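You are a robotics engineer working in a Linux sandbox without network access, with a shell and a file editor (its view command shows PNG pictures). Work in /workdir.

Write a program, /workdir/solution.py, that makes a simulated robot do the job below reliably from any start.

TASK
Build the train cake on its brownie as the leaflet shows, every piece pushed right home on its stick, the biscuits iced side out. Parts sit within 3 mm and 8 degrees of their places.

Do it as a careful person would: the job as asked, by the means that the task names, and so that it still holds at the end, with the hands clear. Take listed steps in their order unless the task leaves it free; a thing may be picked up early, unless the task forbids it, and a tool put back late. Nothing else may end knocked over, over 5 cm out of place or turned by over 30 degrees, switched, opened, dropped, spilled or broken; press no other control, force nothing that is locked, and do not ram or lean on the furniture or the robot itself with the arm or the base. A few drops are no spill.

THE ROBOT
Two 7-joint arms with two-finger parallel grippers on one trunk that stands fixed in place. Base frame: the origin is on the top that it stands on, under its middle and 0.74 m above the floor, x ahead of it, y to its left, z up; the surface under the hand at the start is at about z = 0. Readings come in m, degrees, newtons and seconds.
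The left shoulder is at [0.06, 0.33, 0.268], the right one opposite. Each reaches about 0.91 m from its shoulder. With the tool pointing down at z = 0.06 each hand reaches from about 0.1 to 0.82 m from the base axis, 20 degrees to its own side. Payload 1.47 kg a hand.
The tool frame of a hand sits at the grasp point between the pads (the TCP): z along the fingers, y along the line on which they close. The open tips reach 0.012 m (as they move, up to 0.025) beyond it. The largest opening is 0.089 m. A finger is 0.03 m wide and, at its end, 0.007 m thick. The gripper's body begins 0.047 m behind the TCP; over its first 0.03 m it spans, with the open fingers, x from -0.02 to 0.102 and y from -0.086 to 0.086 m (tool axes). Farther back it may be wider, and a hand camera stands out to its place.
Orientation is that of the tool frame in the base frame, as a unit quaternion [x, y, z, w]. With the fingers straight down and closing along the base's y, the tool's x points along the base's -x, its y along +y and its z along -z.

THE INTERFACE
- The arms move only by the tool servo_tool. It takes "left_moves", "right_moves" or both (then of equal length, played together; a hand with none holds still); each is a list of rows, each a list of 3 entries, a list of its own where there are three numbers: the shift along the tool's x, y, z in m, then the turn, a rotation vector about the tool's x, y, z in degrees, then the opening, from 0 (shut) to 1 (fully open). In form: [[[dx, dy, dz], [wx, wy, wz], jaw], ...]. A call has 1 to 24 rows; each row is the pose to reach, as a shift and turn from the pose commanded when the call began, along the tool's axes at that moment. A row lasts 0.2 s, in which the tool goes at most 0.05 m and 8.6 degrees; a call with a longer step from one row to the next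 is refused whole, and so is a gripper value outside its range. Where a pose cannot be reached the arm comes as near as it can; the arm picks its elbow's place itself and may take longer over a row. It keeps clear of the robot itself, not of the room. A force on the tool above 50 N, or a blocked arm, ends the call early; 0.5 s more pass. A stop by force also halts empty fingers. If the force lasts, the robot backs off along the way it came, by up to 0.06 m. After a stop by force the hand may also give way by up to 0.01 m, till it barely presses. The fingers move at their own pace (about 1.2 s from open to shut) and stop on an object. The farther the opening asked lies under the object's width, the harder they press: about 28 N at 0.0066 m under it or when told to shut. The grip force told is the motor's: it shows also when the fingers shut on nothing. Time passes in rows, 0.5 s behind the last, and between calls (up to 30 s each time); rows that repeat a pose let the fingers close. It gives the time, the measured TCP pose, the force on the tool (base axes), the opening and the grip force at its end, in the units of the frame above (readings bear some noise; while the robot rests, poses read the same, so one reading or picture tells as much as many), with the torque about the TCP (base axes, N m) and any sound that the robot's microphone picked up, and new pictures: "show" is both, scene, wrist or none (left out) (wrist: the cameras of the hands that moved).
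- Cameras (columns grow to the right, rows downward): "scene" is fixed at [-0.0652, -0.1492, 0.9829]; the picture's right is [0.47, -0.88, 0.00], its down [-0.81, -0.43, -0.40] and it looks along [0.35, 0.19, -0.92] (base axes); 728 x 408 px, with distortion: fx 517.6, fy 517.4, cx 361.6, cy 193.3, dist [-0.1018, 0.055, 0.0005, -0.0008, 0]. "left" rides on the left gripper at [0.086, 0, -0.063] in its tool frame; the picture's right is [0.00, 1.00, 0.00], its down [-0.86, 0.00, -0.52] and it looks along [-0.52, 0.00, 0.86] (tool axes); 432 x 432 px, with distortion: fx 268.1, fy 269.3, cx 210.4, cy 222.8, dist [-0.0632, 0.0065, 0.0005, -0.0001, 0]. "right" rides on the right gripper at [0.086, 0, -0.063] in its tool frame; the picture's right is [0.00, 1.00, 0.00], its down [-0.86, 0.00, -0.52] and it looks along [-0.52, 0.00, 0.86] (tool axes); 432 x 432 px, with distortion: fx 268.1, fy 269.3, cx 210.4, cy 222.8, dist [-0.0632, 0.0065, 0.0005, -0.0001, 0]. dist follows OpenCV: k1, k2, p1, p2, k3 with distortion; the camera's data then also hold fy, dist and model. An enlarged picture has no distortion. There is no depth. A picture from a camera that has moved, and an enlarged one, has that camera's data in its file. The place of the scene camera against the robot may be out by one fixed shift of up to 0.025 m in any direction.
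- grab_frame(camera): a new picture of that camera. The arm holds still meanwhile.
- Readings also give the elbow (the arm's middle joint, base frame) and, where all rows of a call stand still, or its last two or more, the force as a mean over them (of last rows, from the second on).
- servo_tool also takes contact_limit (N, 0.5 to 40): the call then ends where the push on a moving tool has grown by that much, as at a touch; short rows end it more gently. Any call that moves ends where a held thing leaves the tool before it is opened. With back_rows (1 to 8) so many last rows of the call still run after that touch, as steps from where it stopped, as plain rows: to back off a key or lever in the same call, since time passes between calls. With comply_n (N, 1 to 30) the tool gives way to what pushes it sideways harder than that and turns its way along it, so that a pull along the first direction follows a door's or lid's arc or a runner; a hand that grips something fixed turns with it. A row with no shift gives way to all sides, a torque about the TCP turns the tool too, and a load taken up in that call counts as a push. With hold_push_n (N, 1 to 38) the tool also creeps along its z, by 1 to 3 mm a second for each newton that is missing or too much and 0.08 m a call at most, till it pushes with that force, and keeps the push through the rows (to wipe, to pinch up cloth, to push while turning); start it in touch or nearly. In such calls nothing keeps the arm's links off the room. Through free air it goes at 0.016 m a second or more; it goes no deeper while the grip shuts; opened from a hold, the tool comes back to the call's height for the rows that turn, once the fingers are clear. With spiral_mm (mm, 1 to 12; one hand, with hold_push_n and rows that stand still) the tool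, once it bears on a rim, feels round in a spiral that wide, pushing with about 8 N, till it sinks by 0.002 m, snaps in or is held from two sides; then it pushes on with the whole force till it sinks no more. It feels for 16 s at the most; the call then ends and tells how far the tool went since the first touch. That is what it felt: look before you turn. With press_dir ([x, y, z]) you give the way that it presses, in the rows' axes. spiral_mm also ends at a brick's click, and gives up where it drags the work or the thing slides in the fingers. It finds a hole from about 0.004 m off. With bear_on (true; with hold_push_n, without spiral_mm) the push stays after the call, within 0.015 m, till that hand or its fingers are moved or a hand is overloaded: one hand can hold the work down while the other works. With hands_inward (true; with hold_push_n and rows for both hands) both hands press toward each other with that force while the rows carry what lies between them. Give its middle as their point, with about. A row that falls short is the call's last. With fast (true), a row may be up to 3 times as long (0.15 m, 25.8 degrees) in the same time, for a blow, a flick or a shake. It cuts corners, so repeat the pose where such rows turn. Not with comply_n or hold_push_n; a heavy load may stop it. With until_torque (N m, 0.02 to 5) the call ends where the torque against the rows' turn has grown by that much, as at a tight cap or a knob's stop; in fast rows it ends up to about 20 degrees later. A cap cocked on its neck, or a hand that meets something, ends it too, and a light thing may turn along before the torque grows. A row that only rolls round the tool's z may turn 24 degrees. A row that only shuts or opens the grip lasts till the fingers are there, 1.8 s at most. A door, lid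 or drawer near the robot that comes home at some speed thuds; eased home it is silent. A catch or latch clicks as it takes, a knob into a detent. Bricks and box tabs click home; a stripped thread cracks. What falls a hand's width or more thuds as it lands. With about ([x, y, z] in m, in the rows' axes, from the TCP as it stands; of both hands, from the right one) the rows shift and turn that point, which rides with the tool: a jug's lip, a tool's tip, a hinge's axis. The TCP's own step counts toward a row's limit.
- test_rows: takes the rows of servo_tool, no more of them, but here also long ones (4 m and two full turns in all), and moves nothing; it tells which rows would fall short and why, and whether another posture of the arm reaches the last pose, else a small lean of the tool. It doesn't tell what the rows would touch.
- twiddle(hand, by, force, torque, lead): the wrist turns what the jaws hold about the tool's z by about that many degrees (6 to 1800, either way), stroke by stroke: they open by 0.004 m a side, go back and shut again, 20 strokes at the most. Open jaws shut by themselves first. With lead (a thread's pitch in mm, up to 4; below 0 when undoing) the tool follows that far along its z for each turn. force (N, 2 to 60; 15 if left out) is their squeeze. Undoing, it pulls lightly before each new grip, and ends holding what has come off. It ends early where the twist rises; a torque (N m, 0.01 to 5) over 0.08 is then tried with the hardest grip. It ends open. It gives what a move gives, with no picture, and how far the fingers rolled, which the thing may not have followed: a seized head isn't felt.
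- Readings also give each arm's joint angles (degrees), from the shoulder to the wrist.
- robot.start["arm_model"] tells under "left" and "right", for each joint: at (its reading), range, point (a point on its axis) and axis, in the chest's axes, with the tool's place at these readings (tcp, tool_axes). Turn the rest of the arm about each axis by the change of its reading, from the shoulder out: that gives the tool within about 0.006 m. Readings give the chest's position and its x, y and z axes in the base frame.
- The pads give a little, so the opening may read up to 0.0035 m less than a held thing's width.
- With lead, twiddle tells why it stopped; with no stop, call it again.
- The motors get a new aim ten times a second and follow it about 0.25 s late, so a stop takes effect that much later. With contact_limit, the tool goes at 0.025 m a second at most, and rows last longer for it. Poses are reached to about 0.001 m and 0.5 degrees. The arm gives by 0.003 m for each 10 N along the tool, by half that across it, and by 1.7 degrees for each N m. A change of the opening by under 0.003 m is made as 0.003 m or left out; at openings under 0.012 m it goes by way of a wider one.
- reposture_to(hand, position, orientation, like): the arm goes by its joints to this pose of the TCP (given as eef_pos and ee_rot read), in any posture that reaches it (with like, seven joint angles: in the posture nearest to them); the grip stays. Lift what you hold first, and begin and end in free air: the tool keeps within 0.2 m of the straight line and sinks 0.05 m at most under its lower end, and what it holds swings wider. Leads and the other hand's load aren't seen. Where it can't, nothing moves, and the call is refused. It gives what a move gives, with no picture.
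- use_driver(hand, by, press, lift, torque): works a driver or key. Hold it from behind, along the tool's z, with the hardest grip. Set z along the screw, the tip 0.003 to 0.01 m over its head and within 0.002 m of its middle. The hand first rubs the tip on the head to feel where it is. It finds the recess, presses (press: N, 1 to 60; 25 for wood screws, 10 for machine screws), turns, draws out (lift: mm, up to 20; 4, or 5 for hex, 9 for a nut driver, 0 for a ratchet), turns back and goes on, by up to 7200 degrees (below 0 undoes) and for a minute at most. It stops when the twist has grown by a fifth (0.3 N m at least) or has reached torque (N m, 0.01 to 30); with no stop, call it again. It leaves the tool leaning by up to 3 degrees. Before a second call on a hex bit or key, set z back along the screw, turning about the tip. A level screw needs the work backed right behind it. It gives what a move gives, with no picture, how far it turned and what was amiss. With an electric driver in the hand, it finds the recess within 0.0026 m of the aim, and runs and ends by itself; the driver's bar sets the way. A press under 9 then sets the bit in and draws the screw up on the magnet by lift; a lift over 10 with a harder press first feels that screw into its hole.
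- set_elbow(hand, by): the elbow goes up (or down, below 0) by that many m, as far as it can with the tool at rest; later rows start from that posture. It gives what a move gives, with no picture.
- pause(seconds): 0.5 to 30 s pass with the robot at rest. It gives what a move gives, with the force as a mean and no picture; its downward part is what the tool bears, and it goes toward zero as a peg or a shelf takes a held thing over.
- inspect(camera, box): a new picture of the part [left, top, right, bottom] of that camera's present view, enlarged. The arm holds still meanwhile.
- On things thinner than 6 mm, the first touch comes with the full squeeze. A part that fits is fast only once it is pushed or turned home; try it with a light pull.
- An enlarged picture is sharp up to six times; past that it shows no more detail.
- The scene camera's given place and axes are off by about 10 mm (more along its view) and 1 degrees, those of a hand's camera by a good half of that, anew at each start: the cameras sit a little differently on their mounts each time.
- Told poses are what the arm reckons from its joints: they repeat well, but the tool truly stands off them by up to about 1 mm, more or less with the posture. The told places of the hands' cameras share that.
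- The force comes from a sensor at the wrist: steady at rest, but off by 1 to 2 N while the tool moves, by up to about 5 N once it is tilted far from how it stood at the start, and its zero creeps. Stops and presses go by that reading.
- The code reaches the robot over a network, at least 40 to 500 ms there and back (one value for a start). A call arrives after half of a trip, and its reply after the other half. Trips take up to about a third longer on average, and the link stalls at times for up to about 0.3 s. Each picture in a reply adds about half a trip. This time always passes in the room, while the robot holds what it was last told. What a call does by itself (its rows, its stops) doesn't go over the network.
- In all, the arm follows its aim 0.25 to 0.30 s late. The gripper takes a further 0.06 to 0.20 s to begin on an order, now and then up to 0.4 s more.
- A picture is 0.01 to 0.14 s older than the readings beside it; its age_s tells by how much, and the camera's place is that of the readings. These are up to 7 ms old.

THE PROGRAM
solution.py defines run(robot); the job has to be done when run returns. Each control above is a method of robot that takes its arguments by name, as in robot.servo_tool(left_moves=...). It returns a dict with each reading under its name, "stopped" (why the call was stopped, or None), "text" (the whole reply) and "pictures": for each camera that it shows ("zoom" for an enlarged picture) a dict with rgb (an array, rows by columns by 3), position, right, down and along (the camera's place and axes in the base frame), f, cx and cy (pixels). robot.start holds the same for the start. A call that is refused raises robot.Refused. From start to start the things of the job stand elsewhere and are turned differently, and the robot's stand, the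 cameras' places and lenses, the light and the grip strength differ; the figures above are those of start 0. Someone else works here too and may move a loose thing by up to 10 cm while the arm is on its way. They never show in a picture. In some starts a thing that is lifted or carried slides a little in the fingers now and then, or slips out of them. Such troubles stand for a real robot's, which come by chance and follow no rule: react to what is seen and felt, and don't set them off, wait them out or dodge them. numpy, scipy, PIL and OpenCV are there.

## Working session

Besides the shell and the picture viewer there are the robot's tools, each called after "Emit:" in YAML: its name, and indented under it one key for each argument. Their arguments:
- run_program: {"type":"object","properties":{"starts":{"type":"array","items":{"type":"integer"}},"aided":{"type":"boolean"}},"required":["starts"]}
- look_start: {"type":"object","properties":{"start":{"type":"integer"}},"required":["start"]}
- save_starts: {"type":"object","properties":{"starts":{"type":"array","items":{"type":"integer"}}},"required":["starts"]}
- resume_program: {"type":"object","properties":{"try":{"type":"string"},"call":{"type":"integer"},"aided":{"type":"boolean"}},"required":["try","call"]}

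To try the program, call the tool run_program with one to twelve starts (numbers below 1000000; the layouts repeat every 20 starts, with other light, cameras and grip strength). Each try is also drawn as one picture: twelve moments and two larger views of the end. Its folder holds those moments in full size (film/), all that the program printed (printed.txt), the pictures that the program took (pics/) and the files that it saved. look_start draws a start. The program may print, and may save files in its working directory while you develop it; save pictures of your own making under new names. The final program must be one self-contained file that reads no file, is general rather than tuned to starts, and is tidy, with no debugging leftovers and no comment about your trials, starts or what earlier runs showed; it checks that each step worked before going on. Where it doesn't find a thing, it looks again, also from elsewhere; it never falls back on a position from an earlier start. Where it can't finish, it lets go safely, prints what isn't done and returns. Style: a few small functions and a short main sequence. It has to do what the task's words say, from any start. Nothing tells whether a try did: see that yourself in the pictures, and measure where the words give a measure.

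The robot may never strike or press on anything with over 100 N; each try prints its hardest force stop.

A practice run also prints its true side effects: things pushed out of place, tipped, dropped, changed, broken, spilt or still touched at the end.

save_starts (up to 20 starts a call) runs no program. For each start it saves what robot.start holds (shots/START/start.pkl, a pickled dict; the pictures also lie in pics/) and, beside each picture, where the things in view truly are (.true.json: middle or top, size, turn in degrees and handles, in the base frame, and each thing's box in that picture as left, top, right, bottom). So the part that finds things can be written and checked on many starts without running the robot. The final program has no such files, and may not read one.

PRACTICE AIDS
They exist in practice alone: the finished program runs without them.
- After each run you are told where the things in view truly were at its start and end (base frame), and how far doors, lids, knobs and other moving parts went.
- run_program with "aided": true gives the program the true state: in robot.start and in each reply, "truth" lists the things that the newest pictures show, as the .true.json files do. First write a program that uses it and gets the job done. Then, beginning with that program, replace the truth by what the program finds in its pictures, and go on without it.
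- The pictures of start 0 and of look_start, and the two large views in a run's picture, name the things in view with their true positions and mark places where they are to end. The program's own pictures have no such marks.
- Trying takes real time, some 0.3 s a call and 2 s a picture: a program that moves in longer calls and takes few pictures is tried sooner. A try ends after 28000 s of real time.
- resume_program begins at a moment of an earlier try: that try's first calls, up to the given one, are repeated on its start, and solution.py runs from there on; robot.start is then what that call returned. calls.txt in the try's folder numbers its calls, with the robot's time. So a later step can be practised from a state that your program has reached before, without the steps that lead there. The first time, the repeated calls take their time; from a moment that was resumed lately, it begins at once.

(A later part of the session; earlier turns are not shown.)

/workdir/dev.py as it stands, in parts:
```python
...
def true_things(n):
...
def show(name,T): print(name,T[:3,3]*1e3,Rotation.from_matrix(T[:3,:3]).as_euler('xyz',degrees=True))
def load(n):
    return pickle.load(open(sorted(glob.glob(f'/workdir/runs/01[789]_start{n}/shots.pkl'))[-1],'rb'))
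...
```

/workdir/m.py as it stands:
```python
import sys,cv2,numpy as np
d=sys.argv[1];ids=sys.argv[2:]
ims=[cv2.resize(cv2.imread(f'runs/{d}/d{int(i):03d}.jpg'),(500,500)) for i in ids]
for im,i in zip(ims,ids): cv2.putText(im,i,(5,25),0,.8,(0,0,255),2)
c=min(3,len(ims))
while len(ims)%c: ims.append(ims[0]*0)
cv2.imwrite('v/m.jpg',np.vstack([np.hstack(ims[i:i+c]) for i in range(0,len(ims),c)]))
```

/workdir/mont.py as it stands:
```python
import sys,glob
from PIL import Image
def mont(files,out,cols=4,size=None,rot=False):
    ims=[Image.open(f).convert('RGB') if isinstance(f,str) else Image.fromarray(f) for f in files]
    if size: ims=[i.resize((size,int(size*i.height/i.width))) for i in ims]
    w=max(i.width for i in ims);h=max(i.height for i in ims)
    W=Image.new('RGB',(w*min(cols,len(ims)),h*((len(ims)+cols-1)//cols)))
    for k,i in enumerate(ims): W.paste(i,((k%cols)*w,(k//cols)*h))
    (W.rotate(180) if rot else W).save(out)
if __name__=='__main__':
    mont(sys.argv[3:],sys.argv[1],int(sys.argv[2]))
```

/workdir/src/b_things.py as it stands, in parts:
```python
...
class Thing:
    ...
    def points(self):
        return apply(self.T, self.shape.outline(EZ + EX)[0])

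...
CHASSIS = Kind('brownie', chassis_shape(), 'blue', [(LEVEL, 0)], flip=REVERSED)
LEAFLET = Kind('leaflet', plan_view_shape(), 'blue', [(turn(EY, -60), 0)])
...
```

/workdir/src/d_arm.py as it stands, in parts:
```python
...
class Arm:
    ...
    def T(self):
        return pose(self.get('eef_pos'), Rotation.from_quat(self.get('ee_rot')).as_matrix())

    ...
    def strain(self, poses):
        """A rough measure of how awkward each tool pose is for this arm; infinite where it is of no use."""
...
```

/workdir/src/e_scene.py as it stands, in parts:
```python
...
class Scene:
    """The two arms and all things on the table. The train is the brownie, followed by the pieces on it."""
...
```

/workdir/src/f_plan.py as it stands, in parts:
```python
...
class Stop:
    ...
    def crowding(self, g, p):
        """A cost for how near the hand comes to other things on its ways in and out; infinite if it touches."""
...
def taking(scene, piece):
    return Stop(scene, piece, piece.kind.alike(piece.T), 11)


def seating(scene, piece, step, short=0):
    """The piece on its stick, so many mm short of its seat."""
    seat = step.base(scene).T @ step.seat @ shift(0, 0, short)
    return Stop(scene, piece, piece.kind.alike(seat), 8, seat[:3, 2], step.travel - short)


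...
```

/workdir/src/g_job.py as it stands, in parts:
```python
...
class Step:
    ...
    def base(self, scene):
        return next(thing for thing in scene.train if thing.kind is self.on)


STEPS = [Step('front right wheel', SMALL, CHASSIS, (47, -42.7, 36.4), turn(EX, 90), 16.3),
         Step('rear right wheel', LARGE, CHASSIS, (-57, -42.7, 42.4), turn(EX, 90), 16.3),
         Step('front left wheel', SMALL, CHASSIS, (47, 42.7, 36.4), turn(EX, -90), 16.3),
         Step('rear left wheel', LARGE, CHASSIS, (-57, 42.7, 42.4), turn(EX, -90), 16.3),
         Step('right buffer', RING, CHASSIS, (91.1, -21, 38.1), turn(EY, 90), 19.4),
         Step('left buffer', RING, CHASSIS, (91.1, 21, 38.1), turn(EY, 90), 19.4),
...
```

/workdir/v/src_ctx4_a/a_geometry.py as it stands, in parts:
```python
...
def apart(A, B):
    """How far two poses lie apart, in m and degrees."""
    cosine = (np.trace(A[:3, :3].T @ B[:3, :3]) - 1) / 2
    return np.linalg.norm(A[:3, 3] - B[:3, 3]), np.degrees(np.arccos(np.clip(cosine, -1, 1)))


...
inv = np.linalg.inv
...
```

Emit:
run_program:
  starts: [0]

```text
start 0: the program ran to its end; ended at 1327 s after 720 calls; force stops 0; side effects: none; picture: runs/023_start0/film.png
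truly, at the start (base frame, m): brownie chassis middle [0.253, 0.019, 0.069], turned -89.0 degrees; small biscuit wheel middle [0.208, 0.186, 0.037], turned -94.0 degrees; large biscuit wheel middle [0.214, 0.27, 0.043], turned -94.0 degrees; ring sweet middle [0.219, 0.35, 0.035], turned -94.0 degrees; small biscuit wheel middle [0.195, -0.133, 0.037], turned -92.0 degrees; large biscuit wheel middle [0.192, -0.218, 0.043], turned -92.0 degrees; ring sweet middle [0.189, -0.298, 0.035], turned -92.0 degrees; swiss roll boiler middle [0.277, 0.355, 0.033], turned -10.0 degrees; chocolate biscuit middle [0.264, -0.301, 0.04], turned -92.0 degrees; cake cab middle [0.313, -0.115, 0.042], turned 125.0 degrees; chocolate roof middle [0.377, -0.226, 0.019], turned 58.0 degrees; wafer funnel middle [0.26, 0.228, 0.019], turned 11.0 degrees; gumdrop dome middle [0.375, -0.309, 0.028], turned 13.0 degrees; train cake leaflet middle [0.539, -0.007, 0.133], turned -90.0 degrees; second train cake board middle [0.272, -0.221, 0.016], turned -92.0 degrees; first train cake board middle [0.293, 0.265, 0.016], turned -94.0 degrees
truly, at the end (base frame, m): brownie chassis middle [0.254, 0.019, 0.069], turned -89.0 degrees; small biscuit wheel middle [0.206, 0.061, 0.036], turned -179.0 degrees; large biscuit wheel middle [0.31, 0.063, 0.042], turned -179.0 degrees; ring sweet middle [0.162, 0.038, 0.037], turned -89.0 degrees; small biscuit wheel middle [0.207, -0.025, 0.036], turned 1.0 degrees; large biscuit wheel middle [0.311, -0.024, 0.042], turned 1.0 degrees; ring sweet middle [0.162, -0.004, 0.037], turned -89.0 degrees; swiss roll boiler middle [0.221, 0.018, 0.081], turned -89.0 degrees; chocolate biscuit middle [0.172, 0.017, 0.082], turned -89.0 degrees; cake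 cab middle [0.313, 0.019, 0.09], turned 91.0 degrees; chocolate roof middle [0.314, 0.019, 0.135], turned 91.0 degrees; wafer funnel middle [0.202, 0.017, 0.117], turned -130.0 degrees; gumdrop dome middle [0.256, 0.019, 0.107], turned 24.0 degrees
```

```bash
cd /workdir && sed -n '/===== left buffer/,$p' runs/023_start0/log.txt | grep -v "^     (d" | cut -c1-200
```

```text
 658 ===== left buffer 596.20 510.10
 680       flips [0.7]
 680   recheck ring sweet 0.74 @[187.0 -296.5 34.5] d<[-0.4 1.5 -0.8] [-0.1 -0.6 -3.1]>
 695 plan right 8.05 grasp 3.47 strain [1.8 0.1] crowd [1.8 0.8] checks 2172 <[177.8 -290.3 56.0] az -5 lean 16 to 62> <[149.4 -4.4 59.6] az 1 lean 0 to 1>
 700   above 0.76 @[187.1 -297.8 34.4] d<[0.2 -1.3 -0.1] [0.0 0.0 0.9]> 0.93
 703   hover 0.75 @[186.7 -298.0 34.6] d<[-0.2 -1.5 0.0] [-0.0 -0.5 0.1]>
 713   grip 4.50 22.00 19.00
 719   in hand 0.91 1 @[13.2 0.4 20.5] d<[0.3 0.4 -0.1] [-0.0 6.2 -0.0]> 19.30
 719 plan right 1.49 grasp 0 strain [0.2] crowd [1.3] checks 7 <[150.6 -4.0 60.5] az 1 lean 6 to -0>
 728   above 0.87 @[251.3 18.3 69.2] d<[-0.5 0.3 0.1] [0.1 -0.3 0.2]> 0.40
 733   in hand 0.88 1 @[13.2 0.6 19.8] d<[0.0 0.2 -0.7] [-0.0 0.2 -0.3]> 18.80
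 735   base 0.95 @[251.1 18.1 68.5] d<[-1.0 -0.3 -0.6] [-0.2 -0.0 0.2]>
 740   in hand 0.88 1 @[13.3 0.4 20.3] d<[0.1 -0.2 0.5] [-0.0 -0.3 -0.4]> 18.90
 742   base 0.96 @[251.1 18.6 68.3] d<[0.0 0.5 -0.2] [0.0 -0.0 0.1]>
 748     out 22.40 push -0.00 side [-0.0 -0.0 0.1] g 18.20 [-0.3 -0.4 -0.1]
 750     out 20.40 push 0.10 side [-0.0 0.0 0.1] g 19.60 [0.0 -0.2 -0.1]
 753     out 18.40 push -0.10 side [-0.0 -0.0 0.3] g 19.20 [0.4 -0.4 -0.3]
 755     out 16.40 push 0.10 side [0.0 -0.1 0.3] g 18.90 [0.7 -0.2 -0.4]
 758     out 14.40 push 0.10 side [0.0 -0.2 0.8] g 18.80 [-0.1 -0.5 -0.3]
 764     out 12.40 push 0.11 side [0.0 -0.5 1.1] g 19.10 [0.2 -0.4 -0.3]
 769     out 8.00 push 0.20 side [0.0 -0.2 0.1] g 19.10 [0.5 0.0 -0.3]
 773     out 6.00 push 0.20 side [0.0 -0.1 0.3] g 18.50 [-0.3 -0.3 -0.1]
 778     out 4.00 push 0.30 side [0.0 -0.1 0.4] g 18.70 [0.0 -0.2 -0.1]
 782     out 3.00 push 0.21 side [0.0 -0.4 0.1] g 18.90 [-0.1 0.2 -0.2]
 785     out 2.00 push 0.30 side [-0.0 0.1 0.2] g 18.50 [0.3 -0.2 -0.1]
 789     out 1.00 push 0.30 side [0.0 -0.1 0.2] g 19.10 [0.0 0.2 -0.2]
 793     out 0.00 push 2.50 side [-0.0 -0.0 0.7] g 18.70 [-0.2 -0.2 -0.3]
 793   felt to 0.00
 800   base 0.97 @[251.3 18.3 68.3] d<[0.1 -0.2 0.0] [0.0 0.1 -0.1]>
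 801   seated left buffer 0.57 5 <[-0.0 0.1 -0.1] [-0.1 0.1 -0.0]>
 801 ===== boiler 605.00 687.40
 827       flips [0.8 0.8]
 827   recheck boiler 0.85 @[275.7 355.2 33.7] d<[-0.1 0.2 0.0] [-2.5 0.7 -179.8]>
 829 plan left 1.34 grasp 0.00 strain [0.4 0.8] crowd [0.1 0.0] checks 12 <[277.0 362.9 44.2] az -100 lean 0 to -33> <[226.3 17.8 90.0] az -179 lean 0 to 179>
 839   above 0.95 @[276.0 355.3 33.2] d<[0.4 0.1 -0.5] [-0.0 -0.2 -0.1]> 0.94
 842   hover 0.87 @[276.1 355.2 33.3] d<[0.5 -0.0 -0.4] [-0.1 -0.2 -0.1]>
 849   grip -3 57.20 0.00
 851   grip 0.20 54.00 0.10
 855   grip 3.40 50.10 1.50
 860   grip 6.60 48.00 2.70
 866   in hand 0.80 12 @[8.3 0.3 12.1] d<[-0.2 0.3 0.7] [-0.2 -0.1 -0.1]> 2.10
 868 plan left 0.81 grasp 0 strain [0.8] crowd [0.0] checks 2 <[226.8 17.6 91.6] az -179 lean 0 to 85>
 880   above 0.79 @[253.0 17.9 69.1] d<[1.1 -0.2 0.8] [0.2 0.5 -0.2]> 0.36
 885   in hand 0.83 1 @[8.5 -1.0 14.3] d<[0.3 -1.3 2.2] [-0.6 0.0 -0.1]> 1.40
 886   base 0.79 @[252.8 17.9 69.2] d<[1.4 -0.3 0.9] [0.1 0.0 -0.2]>
 892   in hand 0.83 1 @[8.4 -0.8 15.0] d<[-0.1 0.2 0.6] [-0.1 -0.0 0.0]> 2.80
 893   base 0.78 @[252.8 18.0 69.3] d<[0.1 0.1 0.1] [0.0 -0.1 -0.0]>
 899     out 25.40 push -0.10 side [-0.2 -0.0 -0.0] g 2.60 [0.2 0.4 -0.0]
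 902     out 23.40 push -0.30 side [-0.2 -0.0 -0.0] g 2.80 [-0.1 0.3 -0.1]
 904     out 21.40 push 0.10 side [-0.2 0.1 0.0] g 2.40 [0.1 -0.0 -0.0]
 906     out 19.40 push -0.10 side [-0.3 -0.1 -0.0] g 2.80 [0.3 -0.3 -0.2]
 910     out 17.40 push 0.30 side [0.0 0.0 0.0] g 2.20 [0.3 -0.2 0.3]
 915     out 15.40 push 0.00 side [-0.4 -0.1 -0.0] g 2.70 [0.2 -0.3 0.4]
 920     out 8.00 push 0.10 side [-0.2 -0.2 -0.0] g 2.10 [-0.2 -0.0 0.2]
 932     out 6.00 push -0.20 side [-0.2 -0.1 -0.0] g 2.20 [0.1 -0.3 -0.7]
 939     out 4.00 push 0.10 side [0.1 0.0 0.0] g 2.40 [0.2 -0.3 -0.0]
 946     out 3.00 push 0.10 side [0.0 0.3 0.0] g 2.60 [0.0 -0.3 -0.3]
 953     out 2.00 push 1.20 side [-0.2 0.4 0.0] g 2.80 [0.0 -0.3 0.7]
 960     out 1.00 push 0.40 side [-0.3 0.4 0.0] g 2.30 [0.0 -0.1 0.3]
 966     out 0.00 push 3.00 side [-0.5 0.8 0.0] g 2.70 [0.0 -0.1 0.4]
 972     out -1.00 push 2.60 side [-0.4 0.5 0.0] g 3.60 [0.1 0.2 0.5]
 977     out -2.00 push 2.50 side [-0.6 0.4 0.0] g 2.80 [0.1 0.1 0.9]
 982     out -3 push 3.20 side [-0.3 0.4 0.0] g 2.30 [0.1 0.1 0.3]
 982   felt to -3
 988   base 0.74 @[252.6 17.9 69.5] d<[-0.1 -0.0 0.2] [0.0 -0.1 0.0]>
 990   seated boiler 0.93 1 <[0.2 -0.1 0.6] [0.0 -0.1 0.0]>
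 990 ===== boiler door 794.70 697.00
1014       flips [0.7 0.6]
1014   recheck chocolate biscuit 0.75 @[262.2 -300.4 39.1] d<[0.1 0.2 -0.7] [-0.0 -1.0 1.9]>
1019 plan right 5.19 grasp 2.07 strain [0.5 0.2] crowd [0.0 2.5] checks 520 <[250.6 -300.1 50.5] az -2 lean 0 to 178> <[158.6 16.5 94.6] az 1 lean 0 to -179>
1026   above 0.92 @[262.2 -300.5 39.8] d<[-0.1 -0.1 0.6] [-0.0 -0.1 -0.4]> 0.86
1029   hover 0.88 @[262.1 -300.3 40.2] d<[-0.2 0.1 1.0] [-0.0 -0.2 -0.4]>
1038   grip 4.50 47.20 13.00
1044   in hand 0.89 1 @[10.0 0.8 11.6] d<[-1.3 0.8 0.4] [-0.0 0.7 -0.2]> 12.70
1045 plan right 8.81 grasp 0 strain [0.5] crowd [8.4] checks 9 <[160.5 14.2 94.8] az 1 lean 15 to -86>
1058   above 0.84 @[251.7 18.0 68.7] d<[-1.3 0.4 -0.8] [0.2 0.3 0.2]> 0.31
1064   in hand 0.88 1 @[10.0 0.6 11.4] d<[0.1 -0.2 -0.1] [0.0 0.1 0.2]> 12.50
1065   base 0.98 @[218.2 17.7 80.4] d<[-1.4 0.3 -0.9] [0.6 0.1 0.2]>
1072   in hand 0.96 1 @[9.7 0.9 11.8] d<[-0.3 0.3 0.4] [0.0 -0.8 0.0]> 12.30
1073   base 0.94 @[218.2 17.4 80.5] d<[0.1 -0.3 0.1] [0.4 0.1 -0.0]>
1080     out 19 push 0.20 side [-0.0 0.0 -0.0] g 12.30 [0.5 -0.6 -0.5]
1082     out 17 push 0.10 side [-0.0 0.0 -0.1] g 12.70 [0.7 -0.7 -0.6]
1084     out 15 push 0.30 side [-0.0 0.1 -0.0] g 12.10 [-0.7 0.1 -0.8]
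1087     out 13 push 0.30 side [0.0 0.0 0.1] g 12.50 [0.1 -0.0 -0.9]
1091     out 11 push 0.50 side [-0.0 0.1 -0.5] g 12.10 [0.2 0.0 -0.3]
1095     out 9 push 0.10 side [-0.0 0.0 -0.4] g 12.90 [0.5 -0.2 -0.6]
1100     out 7 push -0.20 side [-0.0 -0.0 -0.2] g 12.70 [0.6 -0.2 -0.5]
1104     out 5 push -0.00 side [-0.0 0.2 -0.2] g 12.30 [0.4 -0.5 -0.8]
1109     out 3 push 0.50 side [-0.0 0.0 -0.5] g 12.70 [0.2 0.2 -0.4]
1115     out 2 push 0.10 side [-0.0 0.0 -0.3] g 12.80 [0.6 -0.1 -0.9]
1119     out 1 push 0.10 side [-0.0 0.0 -0.4] g 12.50 [-0.4 -0.3 -0.9]
1125     out 0 push 1.59 side [-0.0 0.3 0.3] g 13.00 [-0.0 -0.7 -0.7]
1131     out -1 push 3.01 side [0.0 -0.2 0.6] g 12.30 [-0.8 -0.4 -0.8]
1131   felt to -1
1139   base 0.96 @[219.2 17.3 80.4] d<[1.0 -0.1 -0.1] [-0.2 0.0 0.4]>
1140   seated boiler door 0.72 5 <[0.2 0.0 -0.8] [-0.1 0.5 0.0]>
1140 ===== cab 805.90 886.60
1159       flips [0.8 0.4]
1159   recheck cab 0.81 @[311.1 -115.5 41.7] d<[-0.5 -0.0 -0.2] [0.0 0.3 0.3]>
1160 plan right 0.83 grasp 0.00 strain [0.2 0.3] crowd [0.0 0.4] checks 8 <[311.2 -115.5 83.7] az 125 lean 0 to -38> <[312.5 18.7 132.6] az 91 lean 0 to -139>
1168   above 0.99 @[311.2 -115.1 41.5] d<[-0.0 0.4 -0.2] [-0.1 0.3 0.2]> 0.90
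1171   hover 0.86 @[311.4 -115.1 41.8] d<[0.2 0.2 0.2] [-0.2 0.2 0.0]>
1176   grip -3 54.90 0.10
1181   grip 0.20 52.00 1.20
1186   grip 3.40 47.60 1.80
1192   grip 6.60 45.60 2.80
1198   in hand 0.92 1 @[-0.5 -0.4 42.8] d<[-0.4 -0.3 0.4] [-0.1 0.1 -0.2]> 1.80
1199 plan right 0.47 grasp 0 strain [0.3] crowd [0.2] checks 2 <[313.0 19.2 133.3] az 91 lean 0 to -50>
1207   above 0.73 @[251.6 18.2 68.8] d<[-1.4 1.0 -0.7] [0.6 0.3 0.4]> 0.50
1210   in hand 0.88 1 @[-1.0 -0.3 42.5] d<[-0.6 0.0 -0.3] [0.2 -0.2 0.0]> 2.70
1212   base 0.71 @[251.4 18.3 69.1] d<[-1.4 0.8 -0.4] [0.3 0.2 0.4]>
1218   in hand 0.87 1 @[-0.9 -0.3 42.6] d<[0.2 -0.0 0.1] [0.0 0.1 -0.0]> 2.40
1219   base 0.81 @[251.5 18.3 68.8] d<[-0.0 0.2 -0.3] [0.2 0.1 0.1]>
1226     out 84.40 push 0.10 side [-0.1 0.0 0.0] g 2.00 [0.4 -0.1 0.1]
1228     out 82.40 push 0.00 side [-0.1 -0.1 -0.0] g 2.60 [0.5 -0.0 -0.5]
1230     out 80.40 push -0.10 side [0.0 -0.1 -0.0] g 2.60 [0.3 -0.2 0.4]
1232     out 78.40 push -0.09 side [-0.1 -0.5 -0.0] g 2.60 [0.5 0.1 -0.5]
1237     out 76.40 push 0.30 side [-0.2 -0.2 -0.0] g 2.60 [0.1 0.2 -0.2]
1241     out 74.40 push -0.10 side [-0.1 -0.3 -0.0] g 2.30 [0.4 0.1 -0.3]
1244     out 66.40 push -0.10 side [0.2 -0.1 -0.0] g 2.50 [0.6 0.5 0.2]
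1249     out 58.40 push -0.40 side [0.3 -0.1 -0.0] g 2.10 [-0.2 0.1 -0.3]
1254     out 50.40 push -0.10 side [-0.1 -0.1 -0.0] g 2.60 [0.0 -0.1 -0.3]
1257     out 42.40 push 0.00 side [0.1 -0.1 -0.0] g 2.30 [0.2 0.4 0.0]
1260     out 34.40 push 0.00 side [0.1 -0.2 -0.0] g 2.70 [0.1 0.3 0.0]
1262     out 26.40 push -0.30 side [0.1 -0.3 -0.0] g 2.20 [0.3 0.0 0.0]
1266     out 18.40 push -0.50 side [0.5 -0.2 -0.0] g 2.30 [0.1 0.2 -0.1]
1271     out 10.40 push 0.30 side [0.8 -0.1 -0.0] g 2.10 [0.1 0.2 0.1]
1279     out 8.00 push -0.09 side [0.5 -0.4 -0.0] g 2.60 [0.2 -0.1 -0.1]
1285     out 6.00 push -0.10 side [0.3 -0.0 -0.0] g 1.90 [0.2 0.1 -0.4]
1292     out 4.00 push 0.10 side [0.4 0.0 -0.0] g 2.00 [0.1 0.0 0.3]
1298     out 3.00 push -0.19 side [0.6 -0.3 -0.0] g 2.60 [0.2 -0.2 0.0]
1303     out 2.00 push -0.10 side [0.2 -0.1 -0.0] g 2.50 [0.3 -0.1 -0.7]
1310     out 1.00 push 0.10 side [0.3 0.1 0.0] g 2.60 [0.3 -0.1 0.0]
1317     out 0.00 push 2.09 side [0.2 0.5 0.0] g 3.40 [0.3 0.1 0.7]
1323     out -1.00 push 2.72 side [0.1 -1.5 -0.0] g 2.50 [0.2 -0.3 0.5]
1328     out -2.00 push 3.51 side [0.1 -0.9 -0.0] g 3.00 [0.2 0.2 1.0]
1339     out -3 push 3.01 side [-0.2 -0.9 -0.0] g 2.40 [0.3 0.4 0.2]
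1339   felt to -3
1347   base 0.77 @[251.5 18.1 68.3] d<[-0.1 0.1 -0.4] [0.3 0.1 -0.2]>
1348   seated cab 0.88 1 <[-0.5 -0.1 0.8] [-0.5 0.1 0.3]>
1348 ===== roof 805.90 993.70
1365       flips [0.9 0.3]
1365   recheck roof 0.91 @[375.1 -225.5 19.3] d<[-0.9 0.3 -1.2] [-0.5 1.1 0.0]>
1367 plan right 1.64 grasp 0.70 strain [0.1 0.3] crowd [0.5 0.0] checks 82 <[375.1 -225.5 31.0] az -32 lean 0 to -83> <[312.0 17.9 146.0] az 1 lean 1 to -72>
1374   above 0.98 @[375.4 -225.9 20.8] d<[0.4 -0.5 1.5] [-0.1 -0.2 0.1]> 1.00
1377   hover 0.93 @[375.1 -225.8 19.6] d<[0.1 -0.4 0.3] [-0.4 -0.2 0.1]>
1385   grip 4.50 69.20 15.00
1391   in hand 0.82 1 @[-1.2 1.0 13.2] d<[-1.2 1.0 1.2] [0.3 -0.7 0.0]> 14.90
1392 plan right 0.29 grasp 0 strain [0.3] crowd [0.0] checks 2 <[313.0 19.0 147.6] az 1 lean 1 to -111>
1400   above 0.84 @[251.3 18.6 69.2] d<[0.1 -0.4 0.8] [-0.8 -0.3 0.0]> 0.34
1404   in hand 0.85 1 @[-1.3 0.7 13.1] d<[-0.1 -0.3 -0.2] [-0.1 -0.2 -0.3]> 15.50
1405   base 0.73 @[251.7 17.6 69.1] d<[0.4 -0.7 0.7] [-0.3 -0.2 -0.1]>
1411   in hand 0.85 1 @[-1.5 0.3 13.0] d<[-0.2 -0.4 -0.1] [0.0 -0.0 0.1]> 15.00
1412   base 0.74 @[251.4 17.8 68.7] d<[-0.3 0.1 -0.3] [-0.0 -0.0 0.0]>
1419     out 16.50 push 0.10 side [-0.2 0.1 0.0] g 15.90 [0.0 0.3 -0.4]
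1421     out 14.50 push 0.20 side [-0.1 0.3 0.0] g 15.50 [-0.2 0.6 0.6]
1423     out 12.50 push -0.00 side [-0.2 -0.0 0.0] g 15.00 [0.0 0.4 0.6]
1425     out 10.50 push -0.10 side [-0.2 0.3 0.0] g 15.60 [0.0 0.6 0.2]
1428     out 8.50 push 0.29 side [-0.2 1.1 0.0] g 15.20 [0.0 0.4 0.6]
1432     out 6.50 push 1.08 side [-0.2 1.7 0.0] g 14.90 [0.1 0.5 0.9]
1435     out 4.50 push 0.39 side [-0.0 0.8 0.0] g 15.10 [0.1 0.3 0.8]
1439     out 2.50 push -0.20 side [0.1 0.3 0.0] g 15.30 [0.2 0.2 0.5]
1442     out 1.50 push -0.00 side [0.1 0.2 0.0] g 15.80 [0.1 0.2 0.2]
1445     out 0.50 push -0.10 side [-0.2 0.2 0.0] g 15.80 [0.1 0.1 0.1]
1449     out -0.50 push 3.30 side [-0.8 -0.5 -0.0] g 15.30 [-0.0 0.2 0.8]
1456     out -1.50 push 1.20 side [-1.5 0.2 0.0] g 15.10 [0.4 0.8 1.0]
1460     out -2.50 push 3.81 side [-0.9 -0.8 -0.0] g 15.20 [0.5 0.6 1.2]
1466     out -3 push 4.91 side [-1.1 -0.6 -0.0] g 15.50 [0.5 0.6 1.8]
1466   felt to -3
1473   base 0.77 @[251.6 18.1 68.7] d<[0.3 -0.1 -0.0] [-0.4 -0.1 0.1]>
1474   seated roof 0.90 1 <[-0.6 0.1 0.5] [0.1 0.0 0.2]>
1474 ===== dome 805.90 1076.80
1489       flips [0.5 0.3]
1489   recheck gumdrop 0.54 @[373.3 -308.4 28.0] d<[0.1 0.8 -0.8] [2.2 -0.4 0.3]>
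1501 plan right 2.74 grasp 1.46 strain [0.1 0.2] crowd [0.6 0.4] checks 1202 <[378.1 -308.2 57.4] az -8 lean 2 to 97> <[258.4 17.7 135.4] az 3 lean 1 to -72>
1507   above 0.66 @[373.1 -308.5 28.1] d<[-0.2 -0.2 0.1] [0.2 -0.0 0.0]> 1.00
1510   hover 0.76 @[372.9 -308.5 28.1] d<[-0.3 -0.2 0.2] [0.7 -0.2 0.0]>
1515   grip -3 24.80 0.00
1519   grip 0.20 22.00 1.20
1523   grip 3.40 21.20 8.60
1529   in hand 0.57 12 @[-5.3 0.1 29.8] d<[0.3 0.1 0.7] [0.3 -0.2 0.0]> 9.30
1531 plan right 0.46 grasp 0 strain [0.2] crowd [0.3] checks 14 <[258.5 18.0 135.8] az 3 lean 1 to -93>
1542   above 0.87 @[251.9 18.1 69.2] d<[0.2 -0.1 0.5] [-0.0 0.1 0.1]> 0.46
1546   in hand 0.83 1 @[-5.9 0.3 29.8] d<[-0.6 0.2 -0.1] [0.8 0.4 0.0]> 9.10
1547   base 0.92 @[219.3 17.6 81.1] d<[1.0 0.2 1.3] [-0.5 0.7 0.1]>
1552   in hand 0.80 1 @[-5.7 0.3 30.1] d<[0.2 0.1 0.3] [0.6 0.6 -0.0]> 9.20
1553   base 0.65 @[219.9 17.7 80.9] d<[0.6 0.1 -0.2] [0.0 -0.5 -0.0]>
1560     out 23 push 0.30 side [-0.0 -0.1 -0.0] g 9.00 [-0.1 -0.0 -0.5]
1563     out 21 push 0.10 side [0.1 -0.1 -0.0] g 9.30 [-0.1 -0.1 0.5]
1565     out 19 push 0.10 side [0.1 -0.4 -0.0] g 8.60 [-0.2 0.2 0.4]
1567     out 17 push 0.10 side [-0.2 -0.1 0.0] g 8.90 [0.0 0.4 0.2]
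1569     out 15 push 0.30 side [-0.0 -0.1 -0.0] g 8.80 [-0.1 0.1 -0.2]
1572     out 13 push 0.20 side [0.1 0.1 0.0] g 9.00 [-0.1 0.3 -0.1]
1575     out 8 push 0.10 side [-0.1 0.2 0.0] g 8.90 [0.1 0.6 0.2]
1580     out 6 push -0.00 side [-0.1 0.2 0.0] g 9.50 [0.1 0.4 0.1]
1585     out 4 push 0.10 side [-0.2 0.1 0.0] g 8.80 [0.0 0.3 -0.2]
1589     out 3 push -0.00 side [-0.1 0.2 0.0] g 8.70 [-0.2 0.3 -0.1]
1593     out 2 push 0.10 side [-0.1 0.1 0.0] g 9.00 [-0.1 0.6 -0.2]
1598     out 1 push 0.20 side [-0.3 0.1 0.0] g 8.90 [-0.1 0.3 -0.3]
1602     out 0 push 0.30 side [-0.4 0.1 0.0] g 8.80 [-0.2 0.4 -0.2]
1608     out -1 push 2.19 side [-0.9 -0.2 0.0] g 9.20 [-0.3 0.5 0.4]
1612     out -2 push 5.20 side [-1.2 -1.2 0.0] g 9.10 [-0.4 0.2 0.6]
1612   felt to -2
1621   base 0.89 @[219.6 17.8 81.0] d<[-0.3 0.1 0.2] [-0.4 -0.5 -0.3]>
1622   seated dome 0.76 1 <[-0.1 0.2 -0.7] [-0.3 -0.1 -0.0]>
1622 ===== funnel 805.90 1169.40
1646       flips [0.9]
1646   recheck funnel 0.85 @[259.2 227.7 19.8] d<[0.6 0.1 0.4] [0.0 0.0 0.0]>
1652 plan right 6.88 grasp 0.76 strain [2.1 3.4] crowd [0.5 0.0] checks 239 <[264.5 196.0 43.3] az 100 lean 33 to -80> <[211.4 5.0 154.4] az -48 lean 45 to -48>
1661   above 0.90 @[257.1 227.7 19.0] d<[-2.1 -0.1 -0.8] [-0.2 -0.0 0.3]> 0.99
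1664   hover 0.89 @[257.6 227.4 18.4] d<[-1.7 -0.3 -1.5] [-0.1 0.0 0.3]>
1670   grip -3 35.20 0.10
1673   grip 0.20 31.60 0.30
1677   grip 3.40 30.40 6.50
1682   in hand 0.83 1 @[13.9 -0.4 38.0] d<[-0.4 -0.4 0.4] [0.0 -0.0 -0.0]> 5.80
1683 plan right 3.42 grasp 0 strain [3.4] crowd [0.0] checks 4 <[211.5 4.5 154.9] az -48 lean 45 to -48>
1696   above 0.08 @[251.4 18.1 68.7] d<[-0.0 -0.0 0.0] [0.0 -0.1 0.0]> 0.01
1700   in hand 0.84 1 @[14.3 1.0 38.1] d<[0.4 1.4 0.1] [0.1 0.3 -0.0]> 5.80
1702   base 0.89 @[219.2 17.7 80.7] d<[-0.4 -0.0 -0.3] [1.7 0.1 -0.0]>
1708   in hand 0.72 12 @[14.8 1.0 38.2] d<[0.5 0.0 0.1] [-0.1 -0.1 0.1]> 5.90
1710   base 0.85 @[219.2 17.7 80.5] d<[0.0 -0.0 -0.1] [1.0 0.1 0.0]>
1716     out 23 push 0.42 side [-0.1 -0.4 -0.0] g 6.00 [0.8 0.1 0.2]
1718     out 21 push -0.19 side [0.0 -0.2 -0.0] g 5.60 [0.8 0.1 -0.1]
1720     out 19 push 0.11 side [-0.0 -0.2 -0.0] g 5.70 [0.8 -0.2 0.1]
1722     out 17 push 0.20 side [-0.0 -0.1 -0.0] g 5.90 [0.7 -0.0 -0.2]
1726     out 15 push 0.19 side [-0.1 0.3 0.0] g 6.00 [0.8 -0.0 -0.2]
1731     out 13 push 0.29 side [-0.0 0.3 0.0] g 6.10 [0.3 -0.3 -0.3]
1735     out 8 push -0.01 side [0.1 0.3 0.0] g 6.60 [0.4 -0.2 -0.0]
1739     out 6 push -0.01 side [0.1 0.2 0.0] g 6.20 [0.4 -0.3 -0.0]
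1743     out 4 push -0.22 side [0.0 0.4 0.0] g 6.30 [0.6 -0.4 -0.0]
1747     out 3 push -0.01 side [0.1 0.3 0.0] g 5.60 [0.3 -0.4 -0.3]
1752     out 2 push 0.10 side [0.1 0.1 0.0] g 6.30 [0.4 -0.3 -0.5]
1756     out 1 push -0.01 side [0.0 0.2 0.0] g 5.70 [0.4 -0.3 0.5]
1761     out 0 push 0.09 side [-0.0 0.3 0.0] g 6.60 [0.3 -0.3 0.3]
1766     out -1 push 0.98 side [-0.0 0.4 0.0] g 5.60 [0.4 -0.2 0.4]
1772     out -2 push 3.57 side [-0.6 0.6 0.0] g 6.20 [0.6 -0.4 0.9]
1779     out -3 push 0.97 side [0.1 0.6 0.0] g 5.90 [0.4 0.2 0.3]
1779   felt to -3
1786   base 0.88 @[219.0 17.7 80.7] d<[-0.2 -0.0 0.2] [0.0 -0.1 0.1]>
1787   seated funnel 0.82 1 <[-0.2 0.5 -0.8] [-1.8 -1.5 0.0]>
1819   base 0.76 @[252.1 17.7 69.3] d<[0.3 -0.1 0.6] [0.2 0.1 -0.5]>
1819   seated front right wheel 0.52 5 <[0.0 -0.1 0.2] [0.0 -0.6 -0.0]>
1820   seated rear right wheel 0.52 5 <[0.1 -0.2 0.4] [-0.3 0.6 -0.0]>
1820   seated front left wheel 0.56 5 <[0.4 -0.2 0.2] [-0.6 -1.9 -0.0]>
1821   seated rear left wheel 0.55 5 <[0.5 0.0 -0.6] [0.2 -0.9 0.0]>
1821   seated right buffer 0.74 5 <[0.2 0.1 0.2] [0.0 -0.4 0.0]>
1822   seated left buffer 0.69 5 <[0.1 -0.7 -0.0] [-0.2 -0.3 0.0]>
1822   seated boiler 0.78 1 <[-0.4 -0.3 0.6] [-0.0 -0.4 0.3]>
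1822   seated boiler door 0.54 5 <[0.9 0.3 -0.4] [0.3 1.1 0.0]>
1823   seated cab 0.53 5 <[-0.2 -0.4 1.0] [-0.4 0.1 0.5]>
1824   seated roof 0.63 5 <[-0.4 -0.2 0.7] [0.6 0.3 0.6]>
1825   seated dome 0.69 5 <[0.2 -0.2 -0.2] [0.4 0.2 0.0]>
1825   seated funnel 0.66 5 <[-0.4 -0.4 -1.0] [0.9 -0.0 0.0]>
```

View /workdir/runs/023_start0/film.png

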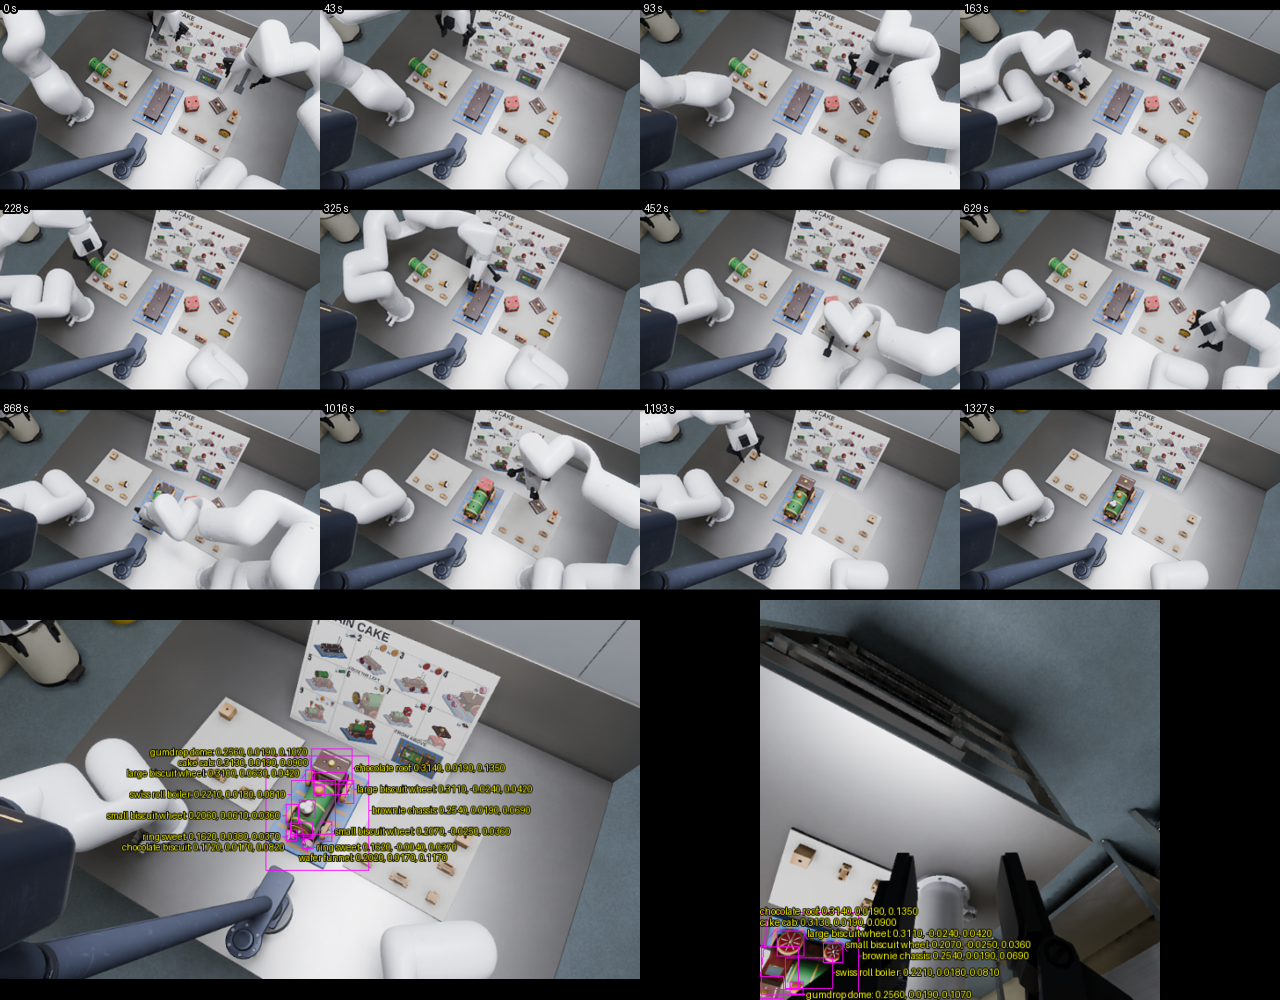

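```bash
cd /workdir && cp solution.py v/solution_023.py && cp -r src v/src_023
ls runs/023_start0 | grep -v "^d[0-9]"; du -sh runs/023_start0; df -h /workdir | tail -1
```

```text
calls.txt
film
film.png
log.txt
pics
printed.txt
solution.py
60M	runs/023_start0
/dev/vda        252G  2.2G   80G   3% /
```

```bash
cd /workdir && for d in runs/018_* runs/019_*; do echo $d $(stat -c '%y' $d/solution.py $d/shots.pkl $d/film.png | cut -c12-19); done; awk '{print $4}' runs/023_start0/calls.txt | sort | uniq -c; grep -E "=====" runs/023_start0/log.txt; head -20 runs/023_start0/log.txt | cut -c1-60; ls -l --time-style=full-iso runs/023_start0/pics | sed -n '2,30p' | cut -c30-100
```

```text
runs/018_start20 05:18:23 05:20:04 00:00:00
runs/018_start21 05:17:46 05:19:33 00:00:00
runs/018_start22 05:17:48 05:19:22 00:00:00
runs/018_start23 05:18:24 05:19:59 00:00:00
runs/018_start24 05:18:20 05:19:54 00:00:00
runs/018_start25 05:18:49 05:20:20 00:00:00
runs/018_start26 05:17:47 05:19:30 00:00:00
runs/018_start27 05:17:48 05:19:38 00:00:00
runs/018_start28 05:18:21 05:19:55 00:00:00
runs/018_start29 05:18:49 05:20:26 00:00:00
runs/019_start0 06:25:46 00:00:00
     48 grab_frame
    146 inspect
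     34 pause
    430 servo_tool
     62 test_rows
 113 ===== front right wheel 61.70 107.40
 224 ===== rear right wheel 218.90 142.00
 340 ===== front left wheel 334.20 273.60
 431 ===== rear left wheel 344.00 419.20
 522 ===== right buffer 344.00 501.70
 658 ===== left buffer 596.20 510.10
 801 ===== boiler 605.00 687.40
 990 ===== boiler door 794.70 697.00
1140 ===== cab 805.90 886.60
1348 ===== roof 805.90 993.70
1474 ===== dome 805.90 1076.80
1622 ===== funnel 805.90 1169.40
  28 calibrated left 0.81 @[251.9 18.7 69.8] [5.1 -0.2 15.4]
  66 calibrated right 0.83 @[251.4 18.8 68.7] [-1.5 -4.4 -1.
  83 leaflet 0.59 @[463.1 -132.4 44.8]
  87 found large wheel 0.65 @[190.3 -218.0 44.2]
  87 board 0.42 @[270.6 -220.7 17.5]
  91 found large wheel 0.62 @[211.9 269.9 44.5]
  91 board 0.50 @[292.2 264.3 18.0]
  93 found boiler 0.66 @[278.4 370.5 33.7]
  94 found cab 0.72 @[311.9 -115.6 43.1]
  97       flips [0.0 0.1]
  97 found roof 0.73 @[375.8 -225.8 20.5]
  99       flips [0.1]
  99       flips [0.1]
  99 found funnel 0.70 @[258.6 227.6 19.5]
 101 found chocolate biscuit 0.67 @[262.1 -300.6 39.8]
 105 found small wheel 0.60 @[193.7 -133.4 38.3]
 108 found small wheel 0.59 @[205.9 185.1 38.6]
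 110 found gumdrop 0.58 @[373.2 -309.2 28.8]
 112 found ring sweet 0.59 @[187.4 -298.0 35.4]
 113 found ring sweet 0.58 @[217.0 349.4 35.7]
69 1970-01-01 00:00:00.000000000 +0000 000_left.json
93 1970-01-01 00:00:00.000000000 +0000 000_left.png
76 1970-01-01 00:00:00.000000000 +0000 000_right.json
19 1970-01-01 00:00:00.000000000 +0000 000_right.png
78 1970-01-01 00:00:00.000000000 +0000 000_scene.json
81 1970-01-01 00:00:00.000000000 +0000 000_scene.png
80 1970-01-01 00:00:00.000000000 +0000 007_left.json
55 1970-01-01 00:00:00.000000000 +0000 007_left.png
77 1970-01-01 00:00:00.000000000 +0000 010_left.json
50 1970-01-01 00:00:00.000000000 +0000 010_left.png
77 1970-01-01 00:00:00.000000000 +0000 012_left.json
26 1970-01-01 00:00:00.000000000 +0000 012_left.png
81 1970-01-01 00:00:00.000000000 +0000 015_left.json
32 1970-01-01 00:00:00.000000000 +0000 015_left.png
79 1970-01-01 00:00:00.000000000 +0000 017_left.json
81 1970-01-01 00:00:00.000000000 +0000 017_left.png
78 1970-01-01 00:00:00.000000000 +0000 021_left.json
53 1970-01-01 00:00:00.000000000 +0000 021_left.png
77 1970-01-01 00:00:00.000000000 +0000 023_left.json
47 1970-01-01 00:00:00.000000000 +0000 023_left.png
78 1970-01-01 00:00:00.000000000 +0000 026_left.json
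99 1970-01-01 00:00:00.000000000 +0000 026_left.png
81 1970-01-01 00:00:00.000000000 +0000 028_left.json
09 1970-01-01 00:00:00.000000000 +0000 028_left.png
79 1970-01-01 00:00:00.000000000 +0000 033_right.json
52 1970-01-01 00:00:00.000000000 +0000 033_right.png
75 1970-01-01 00:00:00.000000000 +0000 036_right.json
60 1970-01-01 00:00:00.000000000 +0000 036_right.png
80 1970-01-01 00:00:00.000000000 +0000 038_right.jsonstat: cannot statx 'runs/019_start0/shots.pkl': No such file or directory
```

```bash
cd /workdir && export OMP_NUM_THREADS=1 OPENBLAS_NUM_THREADS=1; cat > ed.py <<'E'
def sub(f,*pairs):
    p='/workdir/src/'+f;s=open(p).read()
    for a,b in pairs:
        assert a in s,(f,a)
        s=s.replace(a,b)
    open(p,'w').write(s)
E
cat > t11.py <<'E'
from dev import *
class R:
    start=pickle.load(open('/workdir/shots/0/start.pkl','rb'))
n=int(sys.argv[1]);K=eval(sys.argv[2])
sc=Scene(R);sc.reaches=lambda *a:True
TT=true_things(n);sc.train=[t for t in TT if t.kind is CHASSIS];sc.fixed+=[t for t in TT if t.kind in(None,LEAFLET)];sc.loose=[t for t in TT if t.kind not in(None,LEAFLET,CHASSIS)]
for st in STEPS:
    seat=st.base(sc).T@st.seat;c=[t for t in sc.loose if t.kind is st.kind]
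    p=min(c,key=lambda t:apart(t.T,seat)[0])
    if st.kind is K: break
    p.T=seat;sc.loose.remove(p);sc.train.append(p)
show('piece',p.T);print(p.points[:,2].min())
stops=[taking(sc,p),seating(sc,p,st),seating(sc,p,st,10)]
for g,gr in enumerate(K.grasps):
    row=[]
    for s in stops:
        st_=np.min([a.strain(s.poses[g]) for a in sc.arms],0);best=np.inf
        for q in np.argsort(st_):
            if st_[q]>=best: break
            best=min(best,st_[q]+s.crowding(g,q))
        row.append(best)
        if row[0]==np.inf: break
    if row[0]<np.inf: print(g,'lean %.0f'%np.degrees(np.arccos(-gr.T[2,2])),inv(gr.T)[:3,3]*1e3,'cost %.1f'%gr.cost,np.array(row))
E
python t11.py 5 GUMDROP
```

```text
piece [ 507. -358.   11.] [-180.   87. -156.]
-0.0003101773022017029
151 lean 75 [-6.76  0.   21.67] cost 0.7 [3.98  inf  inf]
152 lean 75 [-6.76  0.   23.67] cost 1.4 [1.93  inf  inf]
155 lean 75 [-11.76   0.    23.67] cost 1.5 [3.4 inf inf]
157 lean 75 [-1.76  0.   21.67] cost 0.8 [2.12  inf  inf]
158 lean 75 [-1.76  0.   23.67] cost 1.5 [1.39  inf  inf]
163 lean 75 [ 2.24  0.   21.67] cost 1.4 [1.54  inf  inf]
164 lean 75 [ 2.24  0.   23.67] cost 2.1 [1.22  inf  inf]
166 lean 75 [ 6.76  0.   21.67] cost 0.7 [7.9 inf inf]
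167 lean 75 [ 6.76  0.   23.67] cost 1.4 [5.85  inf  inf]
169 lean 75 [ 1.76  0.   21.67] cost 0.8 [6.01  inf  inf]
170 lean 75 [ 1.76  0.   23.67] cost 1.5 [5.28  inf  inf]
173 lean 75 [11.76  0.   23.67] cost 1.5 [7.35  inf  inf]
175 lean 75 [-2.24  0.   21.67] cost 1.4 [5.39  inf  inf]
176 lean 75 [-2.24  0.   23.67] cost 2.1 [5.08  inf  inf]
180 lean 90 [-7.    0.   16.86] cost 0.0 [2.29  inf  inf]
181 lean 90 [-7.    0.   19.86] cost 0.7 [0.64  inf  inf]
182 lean 90 [-7.    0.   21.86] cost 1.4 [0.45  inf  inf]
183 lean 90 [-12.     0.    16.86] cost 0.1 [2.66  inf  inf]
184 lean 90 [-12.     0.    19.86] cost 0.8 [0.7 inf inf]
185 lean 90 [-12.     0.    21.86] cost 1.5 [0.48  inf  inf]
186 lean 90 [-2.    0.   16.86] cost 0.1 [1.97  inf  inf]
187 lean 90 [-2.    0.   19.86] cost 0.8 [0.58  inf  inf]
188 lean 90 [-2.    0.   21.86] cost 1.5 [0.42  inf  inf]
189 lean 90 [-16.     0.    16.86] cost 0.7 [3.01  inf  inf]
190 lean 90 [-16.     0.    19.86] cost 1.4 [0.76  inf  inf]
191 lean 90 [-16.     0.    21.86] cost 2.1 [0.5 inf inf]
192 lean 90 [ 2.    0.   16.86] cost 0.7 [1.75  inf  inf]
193 lean 90 [ 2.    0.   19.86] cost 1.4 [0.54  inf  inf]
194 lean 90 [ 2.    0.   21.86] cost 2.1 [0.41  inf  inf]
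195 lean 90 [ 7.    0.   16.86] cost 0.0 [5.73  inf  inf]
196 lean 90 [ 7.    0.   19.86] cost 0.7 [4.08  inf  inf]
197 lean 90 [ 7.    0.   21.86] cost 1.4 [3.89  inf  inf]
198 lean 90 [ 2.    0.   16.86] cost 0.1 [5.37  inf  inf]
199 lean 90 [ 2.    0.   19.86] cost 0.8 [3.99  inf  inf]
200 lean 90 [ 2.    0.   21.86] cost 1.5 [3.83  inf  inf]
201 lean 90 [12.    0.   16.86] cost 0.1 [6.14  inf  inf]
202 lean 90 [12.    0.   19.86] cost 0.8 [4.18  inf  inf]
203 lean 90 [12.    0.   21.86] cost 1.5 [3.96  inf  inf]
204 lean 90 [-2.    0.   16.86] cost 0.7 [5.12  inf  inf]
205 lean 90 [-2.    0.   19.86] cost 1.4 [3.92  inf  inf]
206 lean 90 [-2.    0.   21.86] cost 2.1 [3.78  inf  inf]
207 lean 90 [16.    0.   16.86] cost 0.7 [6.52  inf  inf]
208 lean 90 [16.    0.   19.86] cost 1.4 [4.27  inf  inf]
209 lean 90 [16.    0.   21.86] cost 2.1 [4.01  inf  inf]
211 lean 105 [-6.76  0.   18.05] cost 0.7 [1.58  inf  inf]
212 lean 105 [-6.76  0.   20.05] cost 1.4 [0.75  inf  inf]
214 lean 105 [-11.76   0.    18.05] cost 0.8 [1.02  inf  inf]
215 lean 105 [-11.76   0.    20.05] cost 1.5 [0.6 inf inf]
217 lean 105 [-1.76  0.   18.05] cost 0.8 [2.72  inf  inf]
218 lean 105 [-1.76  0.   20.05] cost 1.5 [1.05  inf  inf]
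219 lean 105 [-15.76   0.    15.05] cost 0.7 [2.78  inf  inf]
220 lean 105 [-15.76   0.    18.05] cost 1.4 [0.78  inf  inf]
221 lean 105 [-15.76   0.    20.05] cost 2.1 [0.54  inf  inf]
224 lean 105 [ 2.24  0.   20.05] cost 2.1 [1.5 inf inf]
226 lean 105 [ 6.76  0.   18.05] cost 0.7 [4.48  inf  inf]
227 lean 105 [ 6.76  0.   20.05] cost 1.4 [3.64  inf  inf]
229 lean 105 [ 1.76  0.   18.05] cost 0.8 [5.57  inf  inf]
230 lean 105 [ 1.76  0.   20.05] cost 1.5 [3.9 inf inf]
232 lean 105 [11.76  0.   18.05] cost 0.8 [3.96  inf  inf]
233 lean 105 [11.76  0.   20.05] cost 1.5 [3.54  inf  inf]
236 lean 105 [-2.24  0.   20.05] cost 2.1 [4.32  inf  inf]
237 lean 105 [15.76  0.   15.05] cost 0.7 [5.75  inf  inf]
238 lean 105 [15.76  0.   18.05] cost 1.4 [3.75  inf  inf]
239 lean 105 [15.76  0.   20.05] cost 2.1 [3.51  inf  inf]
244 lean 120 [-11.06   0.    16.36] cost 0.8 [3.48  inf  inf]
245 lean 120 [-11.06   0.    18.36] cost 1.5 [1.95  inf  inf]
250 lean 120 [-15.06   0.    16.36] cost 1.4 [1.94  inf  inf]
251 lean 120 [-15.06   0.    18.36] cost 2.1 [1.49  inf  inf]
262 lean 120 [11.06  0.   16.36] cost 0.8 [5.83  inf  inf]
263 lean 120 [11.06  0.   18.36] cost 1.5 [4.3 inf inf]
268 lean 120 [15.06  0.   16.36] cost 1.4 [4.33  inf  inf]
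269 lean 120 [15.06  0.   18.36] cost 2.1 [3.87  inf  inf]
275 lean 135 [-9.95  0.   16.91] cost 1.5 [4.95  inf  inf]
280 lean 135 [-13.95   0.    14.91] cost 1.4 [3.83  inf  inf]
281 lean 135 [-13.95   0.    16.91] cost 2.1 [3.24  inf  inf]
```

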